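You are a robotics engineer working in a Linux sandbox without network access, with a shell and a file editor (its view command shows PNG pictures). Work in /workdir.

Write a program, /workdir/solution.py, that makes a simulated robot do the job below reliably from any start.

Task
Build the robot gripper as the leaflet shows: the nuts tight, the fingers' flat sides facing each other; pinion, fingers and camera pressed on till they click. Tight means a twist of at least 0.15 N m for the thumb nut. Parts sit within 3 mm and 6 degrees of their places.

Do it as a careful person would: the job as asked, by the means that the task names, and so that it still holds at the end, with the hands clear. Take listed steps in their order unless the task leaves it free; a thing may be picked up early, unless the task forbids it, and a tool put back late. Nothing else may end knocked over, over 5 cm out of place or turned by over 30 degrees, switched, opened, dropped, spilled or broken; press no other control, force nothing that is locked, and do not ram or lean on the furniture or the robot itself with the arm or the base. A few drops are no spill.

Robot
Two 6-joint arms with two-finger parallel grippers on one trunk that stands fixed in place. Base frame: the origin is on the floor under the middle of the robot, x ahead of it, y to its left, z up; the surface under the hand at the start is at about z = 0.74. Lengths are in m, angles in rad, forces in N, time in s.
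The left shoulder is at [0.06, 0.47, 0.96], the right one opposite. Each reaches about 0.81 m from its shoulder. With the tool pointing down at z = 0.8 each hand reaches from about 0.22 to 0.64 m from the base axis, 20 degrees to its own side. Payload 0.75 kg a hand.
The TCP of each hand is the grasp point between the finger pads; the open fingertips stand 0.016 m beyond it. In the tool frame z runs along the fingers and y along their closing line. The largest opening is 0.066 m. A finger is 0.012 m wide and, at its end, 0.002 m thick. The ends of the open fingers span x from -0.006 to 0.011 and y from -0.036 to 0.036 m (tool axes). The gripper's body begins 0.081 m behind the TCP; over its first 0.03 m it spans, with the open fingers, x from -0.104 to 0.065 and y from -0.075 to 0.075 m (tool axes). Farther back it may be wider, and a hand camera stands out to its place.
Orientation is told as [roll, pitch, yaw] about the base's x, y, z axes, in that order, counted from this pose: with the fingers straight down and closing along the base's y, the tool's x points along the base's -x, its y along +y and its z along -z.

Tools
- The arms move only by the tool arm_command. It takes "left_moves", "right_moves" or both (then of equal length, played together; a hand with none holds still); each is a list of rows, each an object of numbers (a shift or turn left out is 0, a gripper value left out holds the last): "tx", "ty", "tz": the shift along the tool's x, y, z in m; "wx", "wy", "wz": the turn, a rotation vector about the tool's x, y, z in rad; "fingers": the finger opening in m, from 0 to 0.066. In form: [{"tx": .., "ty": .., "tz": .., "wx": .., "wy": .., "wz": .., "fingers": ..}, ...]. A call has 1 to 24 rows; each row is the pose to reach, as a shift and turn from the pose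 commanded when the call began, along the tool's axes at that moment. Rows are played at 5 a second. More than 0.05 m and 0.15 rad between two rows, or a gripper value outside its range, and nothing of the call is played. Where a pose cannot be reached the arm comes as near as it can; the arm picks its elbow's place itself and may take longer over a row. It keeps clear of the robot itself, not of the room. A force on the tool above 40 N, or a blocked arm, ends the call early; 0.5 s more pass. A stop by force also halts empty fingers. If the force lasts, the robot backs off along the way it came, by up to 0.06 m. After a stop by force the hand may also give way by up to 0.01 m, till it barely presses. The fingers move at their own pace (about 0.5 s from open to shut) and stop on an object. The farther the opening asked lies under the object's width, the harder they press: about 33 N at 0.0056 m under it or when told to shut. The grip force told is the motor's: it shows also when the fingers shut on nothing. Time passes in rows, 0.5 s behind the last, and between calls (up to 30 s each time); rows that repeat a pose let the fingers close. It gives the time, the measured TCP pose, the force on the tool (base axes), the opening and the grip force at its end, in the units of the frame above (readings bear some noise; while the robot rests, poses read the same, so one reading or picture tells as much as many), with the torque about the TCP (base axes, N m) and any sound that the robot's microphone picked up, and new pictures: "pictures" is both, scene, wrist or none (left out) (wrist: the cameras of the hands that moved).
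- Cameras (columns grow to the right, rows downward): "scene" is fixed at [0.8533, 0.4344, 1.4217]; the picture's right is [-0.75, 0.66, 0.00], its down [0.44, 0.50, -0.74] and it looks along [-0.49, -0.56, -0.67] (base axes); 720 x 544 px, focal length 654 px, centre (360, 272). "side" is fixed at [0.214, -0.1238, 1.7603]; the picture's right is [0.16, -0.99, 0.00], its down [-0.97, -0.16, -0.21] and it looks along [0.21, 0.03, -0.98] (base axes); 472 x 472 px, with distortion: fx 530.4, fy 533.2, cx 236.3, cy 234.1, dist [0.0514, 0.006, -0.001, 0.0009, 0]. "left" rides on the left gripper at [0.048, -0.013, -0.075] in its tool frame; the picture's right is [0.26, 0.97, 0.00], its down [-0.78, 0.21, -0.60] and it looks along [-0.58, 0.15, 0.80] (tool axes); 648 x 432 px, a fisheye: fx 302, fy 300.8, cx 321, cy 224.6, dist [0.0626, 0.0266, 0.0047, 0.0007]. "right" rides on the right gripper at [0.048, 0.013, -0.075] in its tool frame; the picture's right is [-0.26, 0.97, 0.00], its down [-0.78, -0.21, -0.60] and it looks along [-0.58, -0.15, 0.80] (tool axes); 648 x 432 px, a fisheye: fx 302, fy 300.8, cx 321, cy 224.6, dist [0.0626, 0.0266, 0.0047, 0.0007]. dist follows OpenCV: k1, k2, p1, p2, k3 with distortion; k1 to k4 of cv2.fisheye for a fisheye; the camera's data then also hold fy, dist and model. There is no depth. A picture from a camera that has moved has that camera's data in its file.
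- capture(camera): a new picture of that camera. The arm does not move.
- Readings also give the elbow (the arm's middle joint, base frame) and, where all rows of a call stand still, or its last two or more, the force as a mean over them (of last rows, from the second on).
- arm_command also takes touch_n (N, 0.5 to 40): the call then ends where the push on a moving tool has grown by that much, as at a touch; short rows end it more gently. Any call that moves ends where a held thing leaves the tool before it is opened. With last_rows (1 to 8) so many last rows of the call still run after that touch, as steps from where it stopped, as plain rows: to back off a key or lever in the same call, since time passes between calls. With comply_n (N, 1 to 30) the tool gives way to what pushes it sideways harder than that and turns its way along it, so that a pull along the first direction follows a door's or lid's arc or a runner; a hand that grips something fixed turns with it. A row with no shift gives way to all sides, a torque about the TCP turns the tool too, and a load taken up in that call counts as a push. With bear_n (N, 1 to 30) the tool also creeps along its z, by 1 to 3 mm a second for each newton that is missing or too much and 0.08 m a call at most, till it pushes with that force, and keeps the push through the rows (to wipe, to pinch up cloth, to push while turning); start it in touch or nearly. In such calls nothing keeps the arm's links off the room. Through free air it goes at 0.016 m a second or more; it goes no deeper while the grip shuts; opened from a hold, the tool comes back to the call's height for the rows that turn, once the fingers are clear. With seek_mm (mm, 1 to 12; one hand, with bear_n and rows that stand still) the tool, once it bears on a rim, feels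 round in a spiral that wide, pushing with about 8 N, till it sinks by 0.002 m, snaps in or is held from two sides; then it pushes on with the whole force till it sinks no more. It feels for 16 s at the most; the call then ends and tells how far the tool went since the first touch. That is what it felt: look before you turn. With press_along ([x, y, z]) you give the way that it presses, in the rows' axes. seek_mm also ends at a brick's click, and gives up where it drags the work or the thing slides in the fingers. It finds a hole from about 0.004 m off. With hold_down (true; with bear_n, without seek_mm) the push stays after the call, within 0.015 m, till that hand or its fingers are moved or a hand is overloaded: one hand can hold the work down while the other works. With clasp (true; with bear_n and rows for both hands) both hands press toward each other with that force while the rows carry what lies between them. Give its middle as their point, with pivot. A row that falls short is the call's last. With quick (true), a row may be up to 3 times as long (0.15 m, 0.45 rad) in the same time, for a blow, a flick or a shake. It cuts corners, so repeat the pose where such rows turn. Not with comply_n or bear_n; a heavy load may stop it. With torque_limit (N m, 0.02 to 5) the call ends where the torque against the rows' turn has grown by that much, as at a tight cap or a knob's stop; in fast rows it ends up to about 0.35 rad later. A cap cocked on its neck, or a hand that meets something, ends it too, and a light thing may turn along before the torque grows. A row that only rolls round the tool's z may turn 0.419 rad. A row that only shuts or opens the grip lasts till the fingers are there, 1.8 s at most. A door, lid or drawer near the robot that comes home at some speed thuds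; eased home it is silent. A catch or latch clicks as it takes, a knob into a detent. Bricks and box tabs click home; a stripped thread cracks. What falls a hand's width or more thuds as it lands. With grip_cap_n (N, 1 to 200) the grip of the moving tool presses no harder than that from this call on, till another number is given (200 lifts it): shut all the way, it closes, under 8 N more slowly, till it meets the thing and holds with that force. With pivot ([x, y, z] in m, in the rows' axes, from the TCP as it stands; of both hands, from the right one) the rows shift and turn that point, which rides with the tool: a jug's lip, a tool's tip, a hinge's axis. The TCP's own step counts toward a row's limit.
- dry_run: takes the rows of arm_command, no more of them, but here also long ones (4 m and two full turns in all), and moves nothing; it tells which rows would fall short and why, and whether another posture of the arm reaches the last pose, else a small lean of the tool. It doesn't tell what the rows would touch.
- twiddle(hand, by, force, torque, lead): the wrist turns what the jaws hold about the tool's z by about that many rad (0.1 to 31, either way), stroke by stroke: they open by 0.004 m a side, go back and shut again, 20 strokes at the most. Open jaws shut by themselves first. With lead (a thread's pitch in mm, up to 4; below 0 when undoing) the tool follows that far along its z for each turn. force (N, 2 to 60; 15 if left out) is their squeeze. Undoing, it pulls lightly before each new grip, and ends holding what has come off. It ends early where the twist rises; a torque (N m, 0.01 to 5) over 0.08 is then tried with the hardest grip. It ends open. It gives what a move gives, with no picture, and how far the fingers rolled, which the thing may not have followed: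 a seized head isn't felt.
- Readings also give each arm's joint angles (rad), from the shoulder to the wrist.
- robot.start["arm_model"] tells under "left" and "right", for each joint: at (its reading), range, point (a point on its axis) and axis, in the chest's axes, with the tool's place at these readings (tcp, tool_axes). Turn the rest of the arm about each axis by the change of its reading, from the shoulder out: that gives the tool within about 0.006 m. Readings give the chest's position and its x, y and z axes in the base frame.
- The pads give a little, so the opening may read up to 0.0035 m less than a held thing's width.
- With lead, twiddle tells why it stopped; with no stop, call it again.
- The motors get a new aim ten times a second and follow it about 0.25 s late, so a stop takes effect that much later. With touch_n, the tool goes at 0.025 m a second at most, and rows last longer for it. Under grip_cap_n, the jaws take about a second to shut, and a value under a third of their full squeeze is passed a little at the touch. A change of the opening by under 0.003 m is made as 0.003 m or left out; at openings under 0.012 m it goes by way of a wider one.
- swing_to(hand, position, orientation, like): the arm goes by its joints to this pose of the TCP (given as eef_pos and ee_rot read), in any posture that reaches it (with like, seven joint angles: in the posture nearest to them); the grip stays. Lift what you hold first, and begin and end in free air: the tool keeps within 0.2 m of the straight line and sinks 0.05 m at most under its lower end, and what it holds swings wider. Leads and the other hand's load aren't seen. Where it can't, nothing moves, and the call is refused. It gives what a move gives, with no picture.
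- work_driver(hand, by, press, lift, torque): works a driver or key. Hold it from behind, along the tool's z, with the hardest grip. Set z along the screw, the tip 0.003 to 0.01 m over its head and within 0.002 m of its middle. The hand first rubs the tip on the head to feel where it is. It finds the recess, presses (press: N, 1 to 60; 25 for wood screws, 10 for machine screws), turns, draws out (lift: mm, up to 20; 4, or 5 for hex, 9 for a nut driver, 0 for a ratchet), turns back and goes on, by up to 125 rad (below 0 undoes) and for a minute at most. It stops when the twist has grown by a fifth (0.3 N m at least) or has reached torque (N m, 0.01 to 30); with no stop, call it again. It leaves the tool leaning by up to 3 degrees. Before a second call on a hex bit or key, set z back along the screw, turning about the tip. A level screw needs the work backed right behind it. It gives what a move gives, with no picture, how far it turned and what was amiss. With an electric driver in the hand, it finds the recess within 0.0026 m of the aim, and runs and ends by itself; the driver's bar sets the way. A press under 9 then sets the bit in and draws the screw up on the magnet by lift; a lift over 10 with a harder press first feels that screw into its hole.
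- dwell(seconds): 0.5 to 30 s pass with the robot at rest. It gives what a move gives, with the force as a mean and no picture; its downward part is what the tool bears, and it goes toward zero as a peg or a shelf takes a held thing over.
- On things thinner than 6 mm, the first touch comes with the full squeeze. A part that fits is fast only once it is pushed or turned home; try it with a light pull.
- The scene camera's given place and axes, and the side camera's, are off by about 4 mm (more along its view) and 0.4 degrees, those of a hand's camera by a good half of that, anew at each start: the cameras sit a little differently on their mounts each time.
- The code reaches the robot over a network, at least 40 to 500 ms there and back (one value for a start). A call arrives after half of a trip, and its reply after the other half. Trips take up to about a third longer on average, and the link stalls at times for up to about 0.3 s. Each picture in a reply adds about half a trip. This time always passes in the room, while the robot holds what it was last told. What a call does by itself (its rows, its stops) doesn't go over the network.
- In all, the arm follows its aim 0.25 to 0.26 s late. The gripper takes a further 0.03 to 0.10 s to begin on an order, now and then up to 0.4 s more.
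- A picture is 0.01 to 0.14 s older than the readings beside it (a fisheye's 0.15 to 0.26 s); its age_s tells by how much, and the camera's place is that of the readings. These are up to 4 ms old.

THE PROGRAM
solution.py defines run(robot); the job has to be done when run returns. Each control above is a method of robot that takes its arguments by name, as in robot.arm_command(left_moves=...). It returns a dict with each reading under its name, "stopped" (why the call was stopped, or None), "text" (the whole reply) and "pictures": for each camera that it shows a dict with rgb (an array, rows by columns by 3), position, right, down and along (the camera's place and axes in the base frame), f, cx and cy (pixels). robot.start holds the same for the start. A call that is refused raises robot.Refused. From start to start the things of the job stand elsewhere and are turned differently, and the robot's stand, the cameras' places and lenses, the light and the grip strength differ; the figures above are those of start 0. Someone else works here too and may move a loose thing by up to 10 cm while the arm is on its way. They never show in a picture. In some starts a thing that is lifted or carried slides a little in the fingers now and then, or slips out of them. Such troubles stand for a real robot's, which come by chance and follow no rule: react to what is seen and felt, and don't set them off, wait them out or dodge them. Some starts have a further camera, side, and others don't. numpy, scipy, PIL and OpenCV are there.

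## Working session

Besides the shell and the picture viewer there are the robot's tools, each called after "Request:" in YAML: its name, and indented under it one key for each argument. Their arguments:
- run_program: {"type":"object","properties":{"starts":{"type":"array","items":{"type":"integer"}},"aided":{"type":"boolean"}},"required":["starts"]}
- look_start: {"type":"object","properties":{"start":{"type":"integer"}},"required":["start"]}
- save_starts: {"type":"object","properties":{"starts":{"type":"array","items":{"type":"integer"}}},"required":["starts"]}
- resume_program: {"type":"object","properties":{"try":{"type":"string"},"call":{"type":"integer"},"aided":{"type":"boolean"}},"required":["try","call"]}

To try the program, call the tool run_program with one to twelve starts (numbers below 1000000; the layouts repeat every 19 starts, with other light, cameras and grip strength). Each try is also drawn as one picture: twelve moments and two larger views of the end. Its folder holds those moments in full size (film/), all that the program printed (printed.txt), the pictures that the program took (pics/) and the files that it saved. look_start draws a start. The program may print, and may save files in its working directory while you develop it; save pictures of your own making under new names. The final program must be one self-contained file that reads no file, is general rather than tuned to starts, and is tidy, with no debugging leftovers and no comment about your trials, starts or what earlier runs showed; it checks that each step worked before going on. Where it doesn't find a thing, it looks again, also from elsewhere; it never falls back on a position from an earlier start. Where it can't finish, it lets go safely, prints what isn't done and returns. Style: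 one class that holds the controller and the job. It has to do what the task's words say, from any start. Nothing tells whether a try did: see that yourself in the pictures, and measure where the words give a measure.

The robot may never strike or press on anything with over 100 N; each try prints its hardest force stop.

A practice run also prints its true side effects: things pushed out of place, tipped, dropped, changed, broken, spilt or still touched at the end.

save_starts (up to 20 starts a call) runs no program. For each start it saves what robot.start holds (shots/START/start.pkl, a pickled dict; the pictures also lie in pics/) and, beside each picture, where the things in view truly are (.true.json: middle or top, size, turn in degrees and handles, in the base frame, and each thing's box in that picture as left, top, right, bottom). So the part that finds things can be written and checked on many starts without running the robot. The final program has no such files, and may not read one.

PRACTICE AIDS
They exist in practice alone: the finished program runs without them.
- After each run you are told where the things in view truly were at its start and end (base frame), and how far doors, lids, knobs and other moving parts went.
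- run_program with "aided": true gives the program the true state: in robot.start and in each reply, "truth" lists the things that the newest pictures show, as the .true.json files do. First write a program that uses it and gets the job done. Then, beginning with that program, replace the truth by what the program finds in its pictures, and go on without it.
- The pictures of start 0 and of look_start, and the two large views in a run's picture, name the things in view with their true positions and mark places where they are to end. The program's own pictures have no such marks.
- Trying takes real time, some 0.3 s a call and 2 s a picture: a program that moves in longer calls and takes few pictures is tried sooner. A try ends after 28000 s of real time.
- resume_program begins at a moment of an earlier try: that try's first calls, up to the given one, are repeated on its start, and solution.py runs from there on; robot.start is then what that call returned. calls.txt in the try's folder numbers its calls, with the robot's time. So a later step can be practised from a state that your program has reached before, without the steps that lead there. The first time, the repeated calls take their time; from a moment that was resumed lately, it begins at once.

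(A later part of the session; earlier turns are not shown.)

```bash
cd /workdir; cat src/f_find.py src/g_plan.py
```

```text
from e_core import *


class Finder(Core):

    # ------------------------------------------------------------ finding the loose parts

    def known_things(self, without=None):
        return self.obstacles(without) + [(self.fixtures[2], self.base)]

    def blots(self, view, colour, masks):
        """Blots of a colour that are not on these things: a point behind each one's middle, its radius and its area."""
        mask = likeness(view.image[::2, ::2] * view.gain, colour) > 0.2
        cells = np.argwhere(mask)
        eye, ways = view.camera[:3, 3], rays(view.lens, cells[:, ::-1] * 2.0) @ view.camera[:3, :3].T
        lengths = (self.base[2, 3] - eye[2]) / np.minimum(ways[:, 2], -0.05)
        ground = eye + ways * lengths[:, None]
        local = move(inverse(self.base), ground)[:, :2]
        keep = (lengths < 0.45) & ((local > WORK_LOW) & (local < WORK_HIGH + (0.01, 0))).all(1)
        keep &= in_picture(view, move(inverse(view.camera), ground))[1]
        for shape, M in [(shape, view.camera @ N) for shape, N, _ in view.covers] + masks:
            back = inverse(M)
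            keep[keep] = ~blocked(shape, move(back, eye), move(back, ground[keep]), -1.5 * MM)
        mask[tuple(cells[~keep].T)] = False
        count, labels = cv2.connectedComponents(cv2.morphologyEx(mask.astype(np.uint8), cv2.MORPH_OPEN, np.ones((2, 2))))
        found = []
        for label in range(1, count):
            own = labels[tuple(cells.T)] == label
            if own.any():
                way, length = unit(ways[own].max(0) + ways[own].min(0)), lengths[own].mean()
                found.append(Rec(view=view, point=eye + way * length, area=own.sum() * (2 * length / view.lens.f[0]) ** 2,
                                 radius=np.linalg.norm(ways[own] - way, axis=1).max() * length, cost=length / -way[2]))
        return found

    def ground_under(self, kind, points):
        """Under each of some points, the height of what a loose part could rest on."""
        floor, eye = self.floor_under(points), points.mean(0) + 5 * UP
        if kind.name == 'keeper':
            floor = floor + RAIL_TOP * (np.abs(move(inverse(self.base), points) - self.fixtures[0].middle)[:, :2] < 0.044).all(1)
        fixed = [(shape, self.base) for shape in (self.base_red, *self.fixtures[:2])]
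        fixed += [(part.kind.shape, part.pose) for part in self.parts if part.step]
        share = entries(fixed, eye, np.c_[points[:, :2], floor] - eye).min(0)
        return eye[2] + (floor - eye[2]) * np.minimum(share, 1)

    def on_ray(self, kind, turns, eye, point):
        """For each of some rotations, the pose of a part that rests on the ground with its middle on a ray."""
        shape, way, poses = kind.shape, (point - eye) / (point - eye)[2], []
        levels = self.base[2, 3] + np.arange(0.1, -0.012, -0.002)
        ground = self.ground_under(kind, eye + way * (levels - eye[2])[:, None])
        for R in turns:
            height = (R @ shape.middle)[2] - (shape.corners @ R[2]).min()
            floor = ground[np.argmax(np.r_[(levels - height)[:-1] <= ground[:-1], True])]
            poses.append(laid(shape, R, (eye + way * (floor + height - eye[2]))[:2], floor))
        return poses

    def lies_level(self, kind, M):
        """Whether nothing under a part is higher than the ground round its centre, so that it cannot be leaning."""
        around = np.array([X, -X, Y, -Y]) * 0.004
        rim = self.ground_under(kind, (move(M, kind.shape.points[::4])[:, None] + around).reshape(-1, 3))
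        return self.ground_under(kind, move(M, kind.centre) + 1.5 * around).min() > rim.max() - 2 * MM

    def masks_for(self, kind, M, others):
        """Of some things, those to be left out of a part's picture; if it lies high up, only those of its colour."""
        low = move(M, kind.shape.corners)[:, 2].min() < self.base[2, 3] + 0.004
        return [(shape, N) for shape, N in others if low or kind.colour in shape.colours]

    def rate(self, view, kind, found, others):
        """How surely a fit shows the part: by the blot that it fills and by the edges that it explains."""
        seen = contrast(view, view.camera, kind.shape, found.pose, kind.colour, self.masks_for(kind, found.pose, others))
        edges = 0.4 + (found.support - 0.4) * found.count / kind.edge_count
        upright = (kind.alike[:, :3, 2] @ found.pose[2, :3]).max() > 0.95
        return (0.3 * seen.inside - 0.3 * seen.outside + 0.6 * edges) * min(1, 0.3 + seen.seen) + 0.03 * upright

    def identify(self, view, kind, point, slack, ups, others, most=6):
        """The poses, best first, in which a part may lie near a point with one of these directions up."""
        shape, eye, size = kind.shape, view.camera[:3, 3], 40 if kind.shape.radius < 0.03 else 56
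        poses = self.on_ray(kind, postures(kind, ups, 12 * int(1.5 + shape.radius / 0.018)), eye, point)
        half = 1.25 * shape.radius
        patch = make_patch(view, view.camera, move(poses[0], shape.middle), half + slack, int(size * (1 + slack / half)),
                           self.masks_for(kind, poses[0], others))
        matches, tried = match_outlines(patch, kind.colour, shape, poses, size), []
        upright = [match for match in matches if match[1][2, 2] > 0.95]
        reverse = [match for match in upright if match[1][:2, 0] @ upright[0][1][:2, 0] < -0.5]
        for _, M, way in upright[:1] + reverse[:1] + matches:
            rivals = [other for other, _ in tried if np.abs(other[2, :3] - M[2, :3]).max() < 0.01]
            if len(tried) < most and len(rivals) < 2 and all(unlike(kind, M, other) > 0.5 for other, _ in tried):
                tried.append((M, way))
        found = []
        for M, way in tried:
            M, = self.on_ray(kind, [M[:3, :3]], eye, move(M, shape.middle) + way)
            level = ups is kind.rests and self.lies_level(kind, M)
            found.append(self.refit(view, kind, M, LEVEL_SPREAD if level else LEANING_SPREAD, others))
        return sorted(found, key=lambda item: -item.score)

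    def refit(self, view, kind, M, spread, others):
        wide = 3.0 + 0.002 * view.lens.f[0] / np.linalg.norm(M[:3, 3] - view.camera[:3, 3])
        found = fit([(kind.shape, np.eye(4))], M, [(view, view.camera)], spread, (wide, 4, 3, 3, 2, 1.5, 1, 1), kind.colour, others)
        return Rec(kind=kind, pose=found.pose, score=self.rate(view, kind, found, others), support=found.support,
                   eye=view.camera[:3, 3], step=None, failures=0, shunned=[], handy=False)

    def take_stock(self, views):
        """Add the loose parts that these views show and that are not known yet: first beside known things, then on them."""
        for on_things, kind in itertools.product((False, True), sorted(self.kit.values(), key=lambda kind: -kind.shape.radius)):
            if not self.lacking(kind):
                continue
            sides = np.sort(kind.shape.high - kind.shape.low)
            usual, doubtful = 0.8 * sides[2] * np.mean(sides[:2]), []
            masks = [(shape, M) for shape, M in self.known_things() if not on_things or kind.colour in shape.colours]
            blots = [blot for view in views for blot in self.blots(view, kind.colour, masks) if 0.2 < blot.area / usual < 4]
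            for blot in sorted(blots, key=lambda blot: blot.cost + 0.2 * abs(np.log(blot.area / usual)))[:8 + 4 * kind.count]:
                known = self.known_things()
                explained = any(blocked(shape, move(inverse(M), blot.view.camera[:3, 3]), move(inverse(M), blot.point[None]))[0]
                                for shape, M in known if shape is kind.shape)
                if self.lacking(kind) and not explained:
                    slack = max(0.008, blot.radius - 0.5 * kind.shape.radius)
                    part = self.identify(blot.view, kind, blot.point, slack, kind.rests, known, 4)[0]
                    self.note('blot', blot, part)
                    if part.score > 0.82:
                        self.admit(part)
                    elif part.score > (0.3 if on_things else 0.5):
                        doubtful.append(part)
            for part in sorted(doubtful, key=lambda part: self.doubt(part) - part.score):
                if on_things or not self.doubt(part):
                    self.admit(part)

    def doubt(self, part):
        """How often a close look found no such part at this place."""
        middle = move(part.pose, part.kind.shape.middle)
        return sum(kind is part.kind and np.linalg.norm(middle - point) < 0.02 for kind, point in self.decoys)

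    def lacking(self, kind):
        return kind.count - sum(part.kind is kind for part in self.parts)

    def admit(self, part):
        """Take a part on the list, unless all of its kind are there or something else fills its place."""
        shape = part.kind.shape
        before_leaflet = move(inverse(self.base) @ part.pose, shape.middle)[0] < LEAFLET_FOOT - 0.002
        if self.lacking(part.kind) and before_leaflet and all(
                distance_between(shape, part.pose, other, M) > -4 * MM
                and np.linalg.norm(move(part.pose, shape.middle) - move(M, other.middle)) > 0.012
                for other, M in self.obstacles() if other is not self.fixtures[0]):
            self.parts.append(part)

    def survey_poses(self, low, high):
        """Few tool poses, each with its arm, from which the hand cameras see all of a rectangle on the table."""
        xs, ys = (np.linspace(a + 0.02, b - 0.02, int((b - a) / 0.025)) for a, b in zip(low, high))
        cells = move(self.base, np.stack([*np.meshgrid(xs, ys), np.zeros((len(ys), len(xs)))], -1).reshape(-1, 3))
        round_ = np.array([(0.025, 0, 0), (-0.025, 0, 0), (0, 0.025, 0), (0, -0.025, 0), (0, 0, 0.03)])
        options = []
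        for arm in self.arms:
            for target in cells[self.rng.permutation(len(cells))[:40]]:
                for cost, tool in self.viewpoints(arm, target, 0.26, (-0.3, 0, 1), (-0.35, 0, 0.35))[:24:4]:
                    if cost < 1 and tool[1, 3] * arm.side > -0.12 and self.clearance(arm, tool, WIDEST, []) > 0.019:
                        seen = Rec(image=np.empty((*arm.picture_size, 0)), lens=arm.lens)
                        points = move(inverse(tool @ arm.mount), cells[:, None] + round_)
                        free = in_picture(seen, points)[1].all(1)
                        ways = cells - (tool @ arm.mount)[:3, 3]
                        free &= (np.linalg.norm(ways, axis=1) < 0.36) & (unit(ways)[:, 2] < -0.65)
                        for N in jaw_poses(WIDEST):
                            back = inverse(N) @ arm.mount
                            free[free] = ~blocked(JAW, back[:3, 3], move(back, points[free].reshape(-1, 3))).reshape(-1, 5).any(1)
                        options.append((free, cost, arm, tool))
        unseen, chosen = np.ones(len(cells), bool), []
        while options and len(chosen) < 12:
            free, _, arm, tool = max(options, key=lambda o: (o[0] & unseen).sum() * (1 - 0.3 * o[1]))
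            if (free & unseen).sum() < 3:
                break
            unseen &= ~free
            chosen.append((arm, tool))
        return sorted(chosen, key=lambda item: (item[0].parked, item[0].side, -abs(item[1][1, 3])))

    def survey(self):
        """Look over the whole work area and find the loose parts anew."""
        views = [self.look_from(arm, tool, fingers=WIDEST) for arm, tool in self.survey_poses(WORK_LOW, WORK_HIGH)]
        self.parts = [part for part in self.parts if part.step]
        self.note('survey', views)
        self.take_stock(views)

    def close_view(self, part, earlier):
        """Look at a part from near by, if possible from another side than in some earlier views."""
        shape, choices = part.kind.shape, []
        target = move(part.pose, shape.middle)
        things = [(other, inverse(N)) for other, N in self.obstacles(part)
                  if other is not self.fixtures[0] and depth_in(other, move(inverse(N), target)) < -0.006]
        for arm, distance in itertools.product(self.arms, (0.15, 0.18, 0.22)):
            for cost, M in self.viewpoints(arm, target, distance + 0.6 * shape.radius, (-0.42, 0, 1), (0, 0.25, 0.5))[:40]:
                way = unit(target - (M @ arm.mount)[:3, 3])
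                novelty = min([np.linalg.norm(way - unit(target - view.camera[:3, 3])) for view in earlier], default=0)
                choices.append((cost + 5 * distance + 0.3 * arm.parked + 2 * (way[2] + 0.8) ** 2 - 2 * min(novelty, 0.8), arm, M))
        for _, arm, M in sorted(choices, key=lambda choice: choice[0]):
            eye = (M @ arm.mount)[:3, 3]
            if self.is_roomy(arm, M) and not any(blocked(other, move(back, eye), move(back, target[None]), -0.005)[0]
                                                 for other, back in things):
                return self.look_from(arm, M, fingers=WIDEST)
        raise Trouble(f'there is no view of the {part.kind.name}')

    def inspect(self, part):
        """Make sure of a loose part's pose by close views; tells whether the part is there."""
        kind, views, guesses, others = part.kind, [], [], self.obstacles(part)
        for _ in range(3):
            view, point = self.close_view(part, views), move(part.pose, kind.shape.middle)
            found = self.identify(view, kind, point, 0.01 + 0.3 * kind.shape.radius, kind.rests, others)
            if 0.3 < found[0].score < 0.85:
                point = move(found[0].pose, kind.shape.middle)
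                found += self.identify(view, kind, point, 0.3 * kind.shape.radius, kind.leans, others)
                found.append(self.refit(view, kind, part.pose, LEANING_SPREAD, others))
                found.sort(key=lambda guess: -guess.score)
            if found[0].score < 0.4 and not views:
                return False
            spread = (0.004, 0.004, 0.004, 0.06, 0.06, 0.06)
            guesses = [seen + [self.refit(view, kind, seen[0].pose, spread, others)] for seen in guesses[:3]]
            guesses += [[guess] + [self.refit(old, kind, guess.pose, spread, others) for old in views] for guess in found[:3]]
            views.append(view)
            guesses.sort(key=lambda seen: -sum(guess.score for guess in seen))
            scores = [np.mean([guess.score for guess in seen]) for seen in guesses]
            part.pose, part.score = self.merged(guesses[0]), scores[0]
            rival = max([score for score, seen in zip(scores, guesses) if unlike(kind, seen[0].pose, part.pose) > 0.5], default=0)
            self.note('inspect', view, part, rival)
            plain = part.pose[2, 2] > 0.95 and self.lies_level(kind, part.pose)
            if (plain or len(views) > 1) and part.score > 0.7 and part.score > rival + 0.04:
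                break
        if part.score > 0.55 and kind.name == 'pad':
            self.find_open_end(part, views)
        return part.score > 0.55

    def find_open_end(self, pad, views):
        """Turn a pad's pose end for end if its hole, a dark patch in one end face, is at the other end."""
        shape, evidence = pad.kind.shape, 0
        inner, rim = (np.stack([*np.meshgrid(np.linspace(-x, x, 7), ys), np.zeros((2, 7))], -1) * MM
                      for x, ys in ((4, (-0.8, 0.8)), (7, (-4.2, 4.2))))
        for k in range(6):
            if k >= len(views):
                if abs(evidence) > 0.4:
                    break
                views.append(self.close_view(pad, views))
            view = views[k]
            M = inverse(view.camera) @ self.refit(view, pad.kind, pad.pose, np.repeat([0.003, 0.05], 3), self.obstacles(pad)).pose
            facing = unit(inverse(M)[:3, 3] - shape.middle)[2]
            end = UP * (shape.high if facing > 0 else shape.low)
            a, b = (sample(view.image, project(view.lens, move(M, points + end))).mean() + 4 for points in (inner, rim))
            evidence += np.clip(np.log(a / b) / 0.09 + 1, -1.5, 1) * np.sign(facing) * max(0, abs(facing) - 0.15)
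        self.note('open end', pad, evidence, len(views))
        if evidence < 0:
            pad.pose = pad.pose @ pad.kind.looks_alike[-1]

    def merged(self, seen):
        """One pose from several sightings, each of them sure across its line of sight and less so along it."""
        kind, best = seen[0].kind, max(seen, key=lambda guess: guess.score)
        R, total, pull = best.pose[:3, :3], np.zeros((3, 3)), np.zeros(3)
        for guess in seen:
            middle = move(guess.pose, kind.shape.middle)
            way = unit(middle - guess.eye)
            weight = (np.eye(3) - 0.92 * np.outer(way, way)) * np.exp(10 * (guess.score - best.score))
            total, pull = total + weight, pull + weight @ middle
        ups = np.array([N[:3, :3] @ up for up in kind.rests for N in kind.alike])
        up = R @ ups[np.argmax(ups @ R[2])]
        if up[2] > 0.998 and not kind.round:
            R = turn_onto(up, UP) @ R
        M = pose(R, np.linalg.solve(total, pull) - R @ kind.shape.middle)
        gap = move(M, kind.shape.corners)[:, 2].min() - self.ground_under(kind, move(M, [kind.centre]))[0]
        way = unit(move(M, kind.shape.middle) - best.eye)
        return shift(-way * gap / way[2]) @ M if abs(gap) < 0.004 and self.lies_level(kind, M) else M
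from f_find import *


class Planner(Finder):

    # ------------------------------------------------------------ choosing grips

    def fits(self, kind, M, grip, width, things, gap):
        """Whether the hand has room to hold a part at M by a grip and to come and go, opened by a gap each side."""
        tool, opening = M @ grip, min(WIDEST, width + 2 * gap)
        return all(self.clearance(None, tool @ shift((0, 0, -back)), opening, things, False, kind.dip) > least
                   for back, least in ((0, 0.25 * gap), (0.02, 1.5 * MM)))

    def grip_costs(self, kind, M, floor, rise=0.02, final=False):
        """For each arm, the cost of each grip on a part at M that has to rise by some height or, if final, to be fitted."""
        grips = grips_of(kind)
        tools = M @ grips.poses
        rows = tools[:, 2]
        jaws = rows[:, :3] @ (JAW.corners * (1, 0, 1)).T - np.abs(rows[:, 1:2]) * (JAW.corners[:, 1] + grips.widths[:, None] / 2 + 0.004)
        lowest = rows[:, 3] + np.minimum(jaws.min(1) - MM, (rows[:, :3] @ PALM.corners.T).min(1) - 0.006)
        chosen = (lowest > floor - kind.dip) & (grips.costs < (1 if final else np.inf))
        tilt, skew = np.arccos(np.clip(-rows[chosen, 2], -1, 1)), rows[chosen, 1]
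        costs = np.full((2, len(tools)), np.inf, np.float32)
        for cost, arm in zip(costs, self.arms):
            low, high = (strain(arm, backward(arm.shoulder, shift(UP * height) @ tools[chosen])) for height in (0, rise))
            cost[chosen] = np.maximum(low, high) + 0.8 * tilt ** 2 + 6 * np.maximum(0, tilt - 0.7) ** 2 + 3 * skew ** 2
            if final:
                cost[chosen] += 3 * low + kind.upright * tilt ** 2 + 15 * np.maximum(0, tilt - 0.5) ** 2 + 20 * skew ** 2
        return costs

    def free_spots(self, part):
        """Roomy places on the mat where a part can be put down: for either arm and for both."""
        xs, ys = np.arange(MAT_LOW[0] + 0.02, MAT_HIGH[0] - 0.02, 0.01), np.arange(MAT_LOW[1] + 0.02, MAT_HIGH[1] - 0.01, 0.01)
        local = np.stack([*np.meshgrid(xs, ys), np.zeros((len(ys), len(xs)))], -1).reshape(-1, 3)
        spots, room = move(self.base, local), 0.02 + np.minimum(local[:, :2] - MAT_LOW, MAT_HIGH - local[:, :2]).min(1)
        for shape, M in self.known_things(part):
            points = move(M, shape.points[::5])
            apart = np.linalg.norm(spots[:, None, :2] - points[:, :2], axis=-1)
            room = np.minimum(room, (apart + 0.02 * (shape is self.fixtures[2]) - 0.02 * (shape is self.base_shape)).min(1))
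        room = np.minimum(room - part.kind.shape.radius, 0.045)
        far = np.array([np.linalg.norm((spots - arm.shoulder)[:, :2], axis=1) for arm in self.arms])
        chosen = []
        for awkward in (*np.abs(far - 0.42), np.maximum(0, far.max(0) - 0.5), np.maximum(0, far.max(0) - 0.5)):
            merit = room - 0.1 * awkward - sum(np.linalg.norm(spots - spot, axis=1) < 0.06 for spot in chosen)
            chosen.append(spots[np.argmax(merit)])
        return chosen

    def first_grips(self, part, things, slants):
        """For each arm and grip on a loose part, the least cost and the slant for it: a turn of the hand about the upright."""
        kind, grips, costs = part.kind, grips_of(part.kind), []
        points = (part.pose @ grips.poses @ np.r_[PADS, 1])[:, :3]
        for slant in slants:
            poses, extra = np.tile(pose(rot_z(slant)), (len(points), 1, 1)), SLANT_WIDTH * abs(slant)
            poses[:, :3, 3] = points - points @ rot_z(slant).T
            poses, near = poses @ part.pose, things + [(kind.hull, part.pose)] * bool(slant)
            costs.append(self.grip_costs(kind, poses, self.base[2, 3] - MAT_THICKNESS) + 3 * abs(slant))
            for g in np.flatnonzero(np.isfinite(costs[-1].min(0))):
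                if not self.fits(kind, poses[g], grips.poses[g], grips.widths[g] + extra, near, 0.004):
                    costs[-1][:, g] = np.inf
        least = np.min(costs, axis=0)
        for arm, g in part.shunned:
            least[int(arm is self.arms[1])] += 0.7 * np.exp(-(np.abs(grips.poses - grips.poses[g]).max((1, 2)) / 0.3) ** 2)
        return least, np.take(slants, np.argmin(costs, axis=0))

    def plan(self, part, step, at_once=True):
        """The next move of a part toward a step's place: arm, grip, and where to put it, if need be on the mat first.

        Where no grip is in reach the hand comes at a slant, and the part turns as the fingers close."""
        kind, grips, things, verdicts = part.kind, grips_of(part.kind), self.obstacles(part), {}
        floor = self.base[2, 3]

        def roomy(M, g, gap):
            key = (np.round(M @ grips.poses[g], 4) + 0.0).tobytes()
            if key not in verdicts:
                verdicts[key] = self.fits(kind, M, grips.poses[g], grips.widths[g], things, gap)
            return verdicts[key]

        start, slants = self.first_grips(part, things, [0])
        if start.min() > 2.5:
            start, slants = self.first_grips(part, things, [0, 0.2, -0.2, 0.35, -0.35, 0.5, -0.5])
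        places = list(shift(UP * kind.drop) @ self.base @ step.place @ kind.alike)
        coming = [self.grip_costs(kind, M, floor, step.depth + 0.01, True) for M in places]
        for M, costs in zip(places, coming):
            costs[:, [g for g in np.flatnonzero(np.isfinite(costs.min(0))) if not roomy(M, g, 0.001)]] = np.inf
        going, goals, barred = list(coming), len(places), np.where((slants == 0) & at_once, 0, np.inf)
        if (start + barred + np.min(coming, axis=0) + grips.costs).min() > REGRIP:
            for spot, R in itertools.product(self.free_spots(part), postures(kind, kind.stands, 12)):
                places.append(laid(kind.shape, R, spot[:2], floor))
                coming.append(self.grip_costs(kind, tipped(kind, places[-1], grips.poses), floor))
                going.append(self.grip_costs(kind, places[-1], floor))
        coming, going, final = np.array(coming), np.array(going), np.arange(len(places)) < goals
        for _ in range(300):
            to_go = np.where(final, 0, np.inf).astype(np.float32)
            for _ in range(4):
                holding = (coming + to_go[:, None, None]).min(0) + grips.costs
                to_go = np.where(final, 0, (going + holding).min((1, 2)) + REGRIP).astype(np.float32)
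            onward = coming + to_go[:, None, None]
            onward[:goals] += barred
            total = start + onward.min(0) + grips.costs
            if not np.isfinite(total.min()):
                break
            k, g = np.unravel_index(np.argmin(total), total.shape)
            i = np.argmin(onward[:, k, g])
            place = places[i] if final[i] else tipped(kind, places[i], grips.poses[[g]])[0]
            checks = [] if final[i] else [(coming, place, g), (going, places[i], np.argmin((going[i] + holding).min(0)))]
            crowded = [(costs, h) for costs, M, h in checks if not roomy(M, h, 0.004)]
            if not crowded:
                self.note('plan', total.min())
                return Rec(arm=self.arms[k], index=g, grip=grips.poses[g], slant=slants[k, g], width=grips.widths[g],
                           place=place, rest=places[i], final=final[i])
            for costs, h in crowded:
                costs[i][:, (np.abs(grips.poses - grips.poses[h]) < (0.14, 0.14, 0.14, 0.003)).all((1, 2))] = np.inf
        return None

    def gets_hemmed_in(self, part, step):
        """Whether the parts to be fitted before a step would bar most of the good grips on a loose part."""
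        kind, grips = part.kind, grips_of(part.kind)
        coming = [(self.kit[other.name].shape, self.base @ other.place) for other in self.steps[:step.number] if not other.part]
        if not coming or np.linalg.norm((part.pose - self.base)[:3, 3]) > 0.25:
            return False
        costs = self.grip_costs(kind, part.pose, self.base[2, 3] - MAT_THICKNESS).min(0) + grips.costs
        good = []
        for g in np.argsort(costs)[:np.isfinite(costs).sum()]:
            if len(good) == 30 or good and costs[g] > costs[good[0]] + 0.7:
                break
            if self.fits(kind, part.pose, grips.poses[g], grips.widths[g], [(self.base_shape, self.base)], 0.004):
                good.append(g)
        return 4 * sum(self.clearance(None, part.pose @ grips.poses[g], min(WIDEST, grips.widths[g] + 0.016), coming, False, 0.02)
                       > 0.006 for g in good) <= len(good)
```

```bash
cd /workdir; cat src/h_hand.py src/j_nut.py src/k_job.py
```

```text
from g_plan import *


class Handler(Planner):

    # ------------------------------------------------------------ taking and putting down

    def come_down(self, arm, tool):
        """Move in along the fingers to a pose, and anew with a correction if the hand ends too far off."""
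        goal = tool
        for attempt in range(3):
            if attempt:
                self.glide(arm, goal @ shift((0, 0, -0.025)), rest=1)
            near = goal @ shift((0, 0, -0.007))
            self.follow(arm, self.straight(arm, arm.tool, near, 0.012) + self.straight(arm, near, goal, 0.0025))
            error = move(arm.tool, PADS) - move(tool, PADS)
            self.note('down', arm, tool)
            if not 2 * MM < np.linalg.norm(error) < 7 * MM:
                break
            goal = shift(-0.5 * error) @ goal
        return np.linalg.norm(error) < 4 * MM

    def grasp(self, part, plan):
        """Check the part from just above, close on it, lift it and see how it sits in the fingers."""
        arm, kind, things = self.use(plan.arm), part.kind, self.obstacles(part)
        grip = nudged(plan.grip, np.r_[0, 0, 0, part.pose[2, :3] * plan.slant], move(plan.grip, PADS))
        width = plan.width + SLANT_WIDTH * abs(plan.slant)
        gap = next((gap for gap in (0.012, 0.008) if self.fits(kind, part.pose, grip, width, things, gap)), 0.004)
        view = self.look_from(arm, part.pose @ grip @ shift((0, 0, -0.035)), fingers=min(WIDEST, width + 2 * gap))
        seen = self.refit(view, kind, part.pose, (0.003, 0.003, 0.001, 0.03, 0.03, 0.001 if kind.round else 0.08), things)
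        self.note('hover', view, seen, part)
        part.shunned.append((arm, plan.index))
        if seen.score < 0.45:
            raise Trouble(f'the {kind.name} is not where it was seen')
        part.pose = seen.pose
        if not self.come_down(arm, part.pose @ grip):
            raise Trouble(f'the hand met something beside the {kind.name}')
        self.work_fingers(arm, 0)
        self.note('shut', arm, part.pose @ grip, plan)
        if not plan.width - 0.0055 < arm.opening < width + 0.001:
            raise Trouble(f'the fingers did not close on the {kind.name} as they should')
        lay = inverse(arm.tool) @ part.pose
        point, spin = move(lay @ plan.grip, PADS), turn_vector(turn_onto((lay @ plan.grip)[:3, 1], Y))
        holds = [nudged(lay, np.r_[0, -point[1], 0, spin * share], point) for share in (1, 0.5, 0)]
        arm.load = Rec(kind=kind, part=part, hold=holds[0], grip=plan.grip, width=plan.width, support=0.65, job=None)
        self.parts = [other for other in self.parts if other is not part]
        self.glide(arm, self.raised(arm, arm.tool, 0.035), rest=1, pictures='wrist')
        self.check_hold(arm, self.hand_view(arm), holds[1:] if np.linalg.norm(spin) > 0.1 else [])

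    def check_hold(self, arm, view, guesses=()):
        """Measure how the part sits in the fingers; it may have slid or turned between them."""
        load, shape = arm.load, arm.load.kind.shape
        others = [(other, inverse(view.tool) @ M) for other, M in self.obstacles()]
        bodies, sights, spread = [(shape, np.eye(4))], [(view, arm.mount)], (0.002, 0.0003, 0.001, 0.01, 0.03, 0.01)
        fits = [fit(bodies, guess, sights, spread, (4, 3, 2, 1.5, 1, 1), None, others) for guess in [load.hold, *guesses]]
        if max(item.support for item in fits) < 0.8 * load.support:
            for x, z, a in itertools.product((0, -0.003, 0.003), (0, -0.004, 0.004), (0, -0.12, 0.12, -0.3, 0.3)):
                guess = nudged(load.hold, np.array([x, 0, z, 0, a, 0]), PADS)
                fits.append(fit(bodies, guess, sights, np.multiply(spread, 2), (7, 5, 3, 2, 1.5, 1, 1), None, others))
        found = max(fits, key=lambda item: item.support + 0.03 * (item is fits[0]) - 0.3 * angle_of(inverse(load.hold) @ item.pose)
                    + 0.4 * contrast(view, arm.mount, shape, item.pose, load.kind.colour).inside)
        self.note('hold', view, arm, found)
        load.hold, load.support = found.pose, found.support
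        if found.support < 0.25 or angle_of(load.hold @ load.grip) > 0.6:
            raise Trouble(f'the {load.kind.name} sits badly in the fingers')

    def put_down(self, arm, place):
        """Set the held part on the mat and leave it."""
        load = arm.load
        self.travel(arm, shift((0, 0, 0.015)) @ place @ inverse(load.hold), rest=1, pictures='wrist')
        if load.support > 0.25:
            self.check_hold(arm, self.hand_view(arm))
        self.glide(arm, shift((0, 0, -MM)) @ place @ inverse(load.hold), 0.003)
        self.let_go(arm, 0.004)

    def stow(self, arm):
        """Put the held part on a free spot of the mat, as nearly as it is held as it can rest."""
        load, kind, things, options = arm.load, arm.load.kind, self.obstacles(), []
        R = (arm.tool @ load.hold)[:3, :3]
        up = max((R @ N[:3, :3] @ up for up in kind.rests for N in kind.alike), key=lambda up: up[2])
        for spot, a, rise in itertools.product(self.free_spots(load.part), np.arange(24) * np.pi / 12, (0, 0.004, 0.012)):
            place = laid(kind.shape, rot_z(a) @ turn_onto(up, UP) @ R, spot[:2], self.base[2, 3] + rise)
            tool = place @ inverse(load.hold)
            options.append((min(strain(arm, backward(arm.shoulder, tool)), 99) + 300 * rise, place, tool))
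        options.sort(key=lambda option: option[0])
        load.support = 0
        self.put_down(arm, next((place for _, place, tool in options if self.clearance(
            arm, tool, min(WIDEST, arm.opening + 0.01), things, False) > 0), options[0][1]))

    def let_go(self, arm, gap):
        load, opening = arm.load, max(arm.opening, arm.load.width)
        load.part.pose, arm.load = arm.tool @ load.hold, None
        self.parts.append(load.part)
        self.work_fingers(arm, min(WIDEST, opening + 2 * gap))
        self.glide(arm, arm.tool @ shift((0, 0, -0.03)))

    def pick_part(self, step):
        """A loose part for a step, just seen from near by."""
        kind = self.kit[step.name]
        for surveys in range(4):
            loose = [part for part in self.parts if part.kind is kind and not part.step]
            if loose and (surveys or not self.lacking(kind) and any(part.failures < 3 for part in loose)):
                part = min(loose, key=lambda part: part.failures + np.linalg.norm((part.pose - self.base @ step.place)[:3, 3]))
                if self.inspect(part):
                    return part
                self.decoys.append((kind, move(part.pose, kind.shape.middle)))
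            self.survey()
        raise Trouble(f'no {kind.name} was found')

    def carry(self, part, plan):
        """Take a part up and, unless the plan is to fit it, put it down on its new spot."""
        self.note('move', part, plan)
        self.grasp(part, plan)
        if not plan.final:
            self.put_down(plan.arm, plan.place)
            part.pose, part.shunned = plan.rest, []

    def fetch(self, step):
        """Bring a part into a hand that can fit it; gives that arm and the part's goal in the base's axes."""
        part = self.pick_part(step)
        part.failures += 1
        for _ in range(6):
            plan = self.plan(part, step)
            if plan is None and not self.clear_round(part):
                part.failures += 2
                raise Trouble(f'no grip takes the {step.name} to its place')
            if plan:
                self.carry(part, plan)
                if plan.final:
                    return plan.arm, inverse(self.base) @ shift(-UP * part.kind.drop) @ plan.place
            if not self.inspect(part):
                break
        raise Trouble(f'the {step.name} could not be brought to hand')

    def last_step_for(self, part):
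        return [step for step in self.steps if step.name == part.kind.name][-1]

    def put_aside(self, part):
        """Move a loose part to a free spot of the mat; tells whether a hand could get at it."""
        part.failures += 1
        if not self.inspect(part):
            self.survey()
            raise Trouble(f'the {part.kind.name} is not where it was seen')
        plan = self.plan(part, self.last_step_for(part), False)
        if plan:
            self.carry(part, plan)
            part.handy, part.failures = True, 0
        return bool(plan)

    def clear_round(self, part):
        """Move the nearest loose neighbour of a part away; tells whether there was one."""
        gaps = [(distance_between(part.kind.shape, part.pose, other.kind.shape, other.pose, 0.05), k)
                for k, other in enumerate(self.parts) if other is not part and not other.step]
        return any(self.put_aside(other) for other in [self.parts[k] for gap, k in sorted(gaps) if gap < 0.05])

    def bring_forward(self):
        """Move loose parts from behind the base to the front while the hands can still get at them."""
        for part in [part for part in self.parts if not part.step and not part.handy and part.failures < 3]:
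            part.handy = not self.gets_hemmed_in(part, self.last_step_for(part)) or self.put_aside(part)
from i_fit import *


class Nuts(Fitter):

    # ------------------------------------------------------------ the thumb nuts

    def can_turn_at(self, arm, tool, things, opening):
        q = backward(arm.shoulder, tool)
        return np.isfinite(strain(arm, q)) and q[2] > 0.5 and self.clearance(arm, tool, opening, things, False) > MM

    def arc(self, arm, tool, centre, things, opening, most):
        """Tool poses on a clockwise turn about an upright axis, as far as the hand can go."""
        poses = []
        while len(poses) < most:
            following = nudged(tool, np.r_[0, 0, 0, -UP * STROKE_STEP * (len(poses) + 1)], centre)
            if not self.can_turn_at(arm, following, things, opening):
                break
            poses.append(following)
        return poses

    def start_nut(self, arm, job):
        """Set a nut on its stud and turn it in a little; once the thread may have taken, it is not lifted again."""
        step, things = job.step, self.obstacles()
        centre = move(self.base @ step.place, UP * step.depth)

        def merit(place):
            tool = self.base @ shift(UP * step.depth) @ place @ inverse(arm.load.hold)
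            if not self.can_turn_at(arm, tool, things, NUT_OPENING):
                return -np.inf
            high = backward(arm.shoulder, shift(UP * 0.015) @ tool)
            return STROKE_STEP * len(self.arc(arm, tool, centre, things, NUT_OPENING, 14)) - 3 * strain(arm, high)

        job.place = job.goal = max([job.place] + list(step.place @ job.kind.alike), key=merit)
        off = self.approach(arm, job)
        job.caught = off[2] < step.depth + 0.0015 and np.hypot(*off[:2]) < 2 * MM
        while job.landings < 16:
            if not job.caught:
                off = self.land(arm, job, (0, 0), step.depth + 0.007, step.depth - 0.005)
            job.caught = np.hypot(*off[:2]) < 2.2 * MM
            if job.caught:
                start = shift(-job.base[:3, :3] @ (off[:3] - UP * (step.depth - 0.003))) @ arm.tool
                poses = [start] + self.arc(arm, start, (start @ arm.load.hold)[:3, 3], things, NUT_OPENING, 18)
                self.follow(arm, backward(arm.shoulder, np.array(poses)), rest=1, pictures='wrist')
                off = self.observe(arm, job)
                self.note('started', job, off, len(poses) - 1)
                job.caught = np.hypot(*off[:2]) < 2.2 * MM
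                if job.caught:
                    step.turned = STROKE_STEP * (len(poses) - 1)
                    self.relax(arm)
                    return self.leave(arm, job)
                self.follow(arm, backward(arm.shoulder, np.array(poses[::-1])))
        raise Trouble('the nut does not take on its stud')

    def best_stroke(self, centre, things):
        """The arm, and its first tool pose, for the longest turn of a nut whose middle is at a point."""
        options = []
        for arm, tilt in itertools.product(self.arms, (0, 0.2, -0.2, 0.35, -0.35, 0.5, -0.5, 0.65, -0.65, 0.8, -0.8)):
            if any(merit > 4.5 * (1 - 0.5 * abs(tilt)) for merit, _, _ in options):
                continue
            turns = [rot_z(-a) @ DOWN @ rot_y(tilt) for a in np.arange(0, 2 * np.pi, STROKE_STEP)]
            tools = [pose(R, centre - R @ PADS) for R in turns]
            free = [self.can_turn_at(arm, tool, things, NUT_OPENING) for tool in tools]
            for i, tool in enumerate(tools):
                if free[i] and not free[i - 1]:
                    length = STROKE_STEP * ((free[i:] + free[:i]).index(False) - 1)
                    options.append((min(length, 4.5) * (1 - 0.5 * abs(tilt)) - 0.1 * arm.parked, arm, tool))
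        if not options or max(merit for merit, _, _ in options) < 0.3:
            raise Trouble('no hand can turn the nut')
        return max(options, key=lambda option: option[0])[1:]

    def twist_felt(self, arm):
        """The clockwise twist that the hand puts on what it holds, by how far its last joint trails the command."""
        return STIFFNESS[5] * (self.lag(arm)[5] - FRICTION[5]) / -arm.tool[2, 2]

    def tighten(self, step):
        """Turn a nut that has taken on its stud down, stroke by stroke, till it holds a firm twist."""
        nut, things = step.part, self.obstacles(step.part)
        arm, first = self.best_stroke(move(self.base @ step.place, UP * (NUT_GRIP + 0.003)), things)
        first = inverse(self.base @ step.place @ shift(UP * (NUT_GRIP + 0.003))) @ first
        view = self.look_from(arm, self.base @ step.place @ shift(UP * 0.03) @ first @ shift((0, 0, -0.015)), fingers=NUT_OPENING)
        base, poses, most = self.sight_assembly(view, self.base), [], step.turned + 12 * 2 * np.pi
        if not self.sight_part(view, base, nut)[0]:
            self.confirm(step, [])
            self.travel(self.use(arm), view.tool, fingers=NUT_OPENING)
        base = shift(move(base, step.place[:3, 3]) - move(self.base, step.place[:3, 3])) @ self.base
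        while step.turned < most:
            seat = base @ shift(nut.place[:3, 3] + UP * NUT_GRIP)
            if poses:
                back = [M for M in poses[::-1] if angle_of(M @ inverse(poses[0])) > STROKE_STEP / 2]
                self.follow(arm, backward(arm.shoulder, np.array(back + [seat @ first] * 2)))
            elif not self.come_down(arm, seat @ first):
                raise Trouble('the hand met something beside the nut')
            self.work_fingers(arm, 0)
            if not 0.016 < arm.opening < 0.0235:
                raise Trouble('the fingers did not close on the nut as they should')
            poses = [seat @ first] + self.arc(arm, seat @ first, seat[:3, 3], things, NUT_OPENING, 40)
            done, tight = self.stroke(arm, poses)
            step.turned += STROKE_STEP * done
            self.set_place(nut, UP * max(0, NUT_RUN - 0.9 * PITCH * step.turned / (2 * np.pi)))
            self.note('stroke', step, arm, done, len(poses), tight)
            self.relax(arm)
            self.work_fingers(arm, NUT_OPENING)
            if tight:
                self.glide(arm, arm.tool @ shift((0, 0, -0.035)), rest=1, pictures='wrist')
                return self.check_nut(step, self.hand_view(arm))
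            poses = poses[:done + 1]
        raise Trouble('the nut does not get tight')

    def check_nut(self, step, view):
        """A nut that takes a firm twist is tight only if it has come down on the keeper."""
        known = step.part.place[2, 3] - step.part.goal[2, 3]
        self.set_place(step.part, np.zeros(3))
        if not self.check_part(step.part, [view]) and (known > 2 * MM or step.doubts < 2):
            step.doubts += 1
            self.set_place(step.part, UP * max(known, 2 * MM))
            raise Trouble('the nut has not come down')

    def stroke(self, arm, poses):
        """Turn a gripped nut through some tool poses; gives how many steps it went, and whether it is tight."""
        path, done = backward(arm.shoulder, shift(-UP * 0.003) @ np.array(poses)), 0
        while done < len(path) - 1:
            stopped = self.send(arm, self.aims_along(arm, path[done + 1:], rest=1), torque_limit=0.16)
            done = max(done + 1, int(np.argmin(np.abs(path - arm.q).max(1))))
            self.note('turned', arm, stopped, self.twist_felt(arm))
            if stopped or self.twist_felt(arm) > 0.12:
                q, way = arm.q, (path[done] - path[done - 1]) / STROKE_STEP
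                q[:5] = (path[done] + way * (q - path[done])[5] / way[5])[:5]
                for k in range(1, 9):
                    self.follow(arm, [q + way * 0.025 * i for i in (2 * k - 1, 2 * k)], rest=1)
                    self.note('creep', arm, k, self.twist_felt(arm))
                    if self.twist_felt(arm) > TIGHT:
                        return done, True
                done = min(len(path) - 1, done + 3)
        return done, False
from j_nut import *


class Job(Nuts):

    # ------------------------------------------------------------ the job

    def recover(self):
        """Get the hands clear and empty after a step went wrong."""
        for arm in self.arms:
            job = arm.load and arm.load.job
            if job and (job.caught or self.has_clicked(job)):
                self.leave(arm, job)
            elif arm.load:
                arm.load.job = None
                self.glide(arm, self.raised(arm, arm.tool, 0.035))
                self.stow(arm)
            elif not arm.parked:
                self.work_fingers(arm, min(WIDEST, arm.opening + 0.012))
                self.glide(arm, self.raised(arm, arm.tool @ shift((0, 0, -0.025)), 0.01))

    def persist(self, action, *arguments):
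        """Try something till it works, with the hands cleared after each failure."""
        for attempt in range(10):
            try:
                if attempt:
                    self.recover()
                action(*arguments)
                return True
            except (Trouble, self.robot.Refused, ValueError, IndexError, StopIteration, cv2.error) as trouble:
                self.note('trouble', trouble)
                self.trouble = trouble
        return False

    def take_step(self, step):
        if not step.part:
            self.bring_forward()
            self.fit_part(step)
        if step.name == 'nut':
            self.tighten(step)
        for slider in (-1, 1):
            self.align_slider(slider, WORKING_PLAY)
        step.done = True

    def review(self):
        """Look once more at the parts that could still have come off or slid, and put them right."""
        for step in self.steps:
            if step.name in ('pad', 'finger') and step.done:
                self.confirm(step, [])
                self.align_slider(step.slider, FINAL_PLAY)

    def build(self):
        while not all(step.done for step in self.steps):
            step = next(step for step in self.steps if not step.done)
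            if not self.persist(self.take_step, step):
                return False
            self.note('done', step)
            if all(step.done for step in self.steps) and not self.persist(self.review):
                return False
        return True

    def withdraw(self):
        for arm in self.arms:
            if not arm.parked or arm.load:
                self.park(arm)

    def run(self):
        built = self.persist(self.calibrate) and self.persist(self.survey)
        self.note('ready')
        self.finish(built and self.build())

    def finish(self, built):
        if not built:
            left = ', '.join(step.name for step in self.steps if not step.done) or 'the last check'
            print(f'Not done: {left} ({self.trouble}).')
            self.persist(self.recover)
        self.persist(self.withdraw)
```

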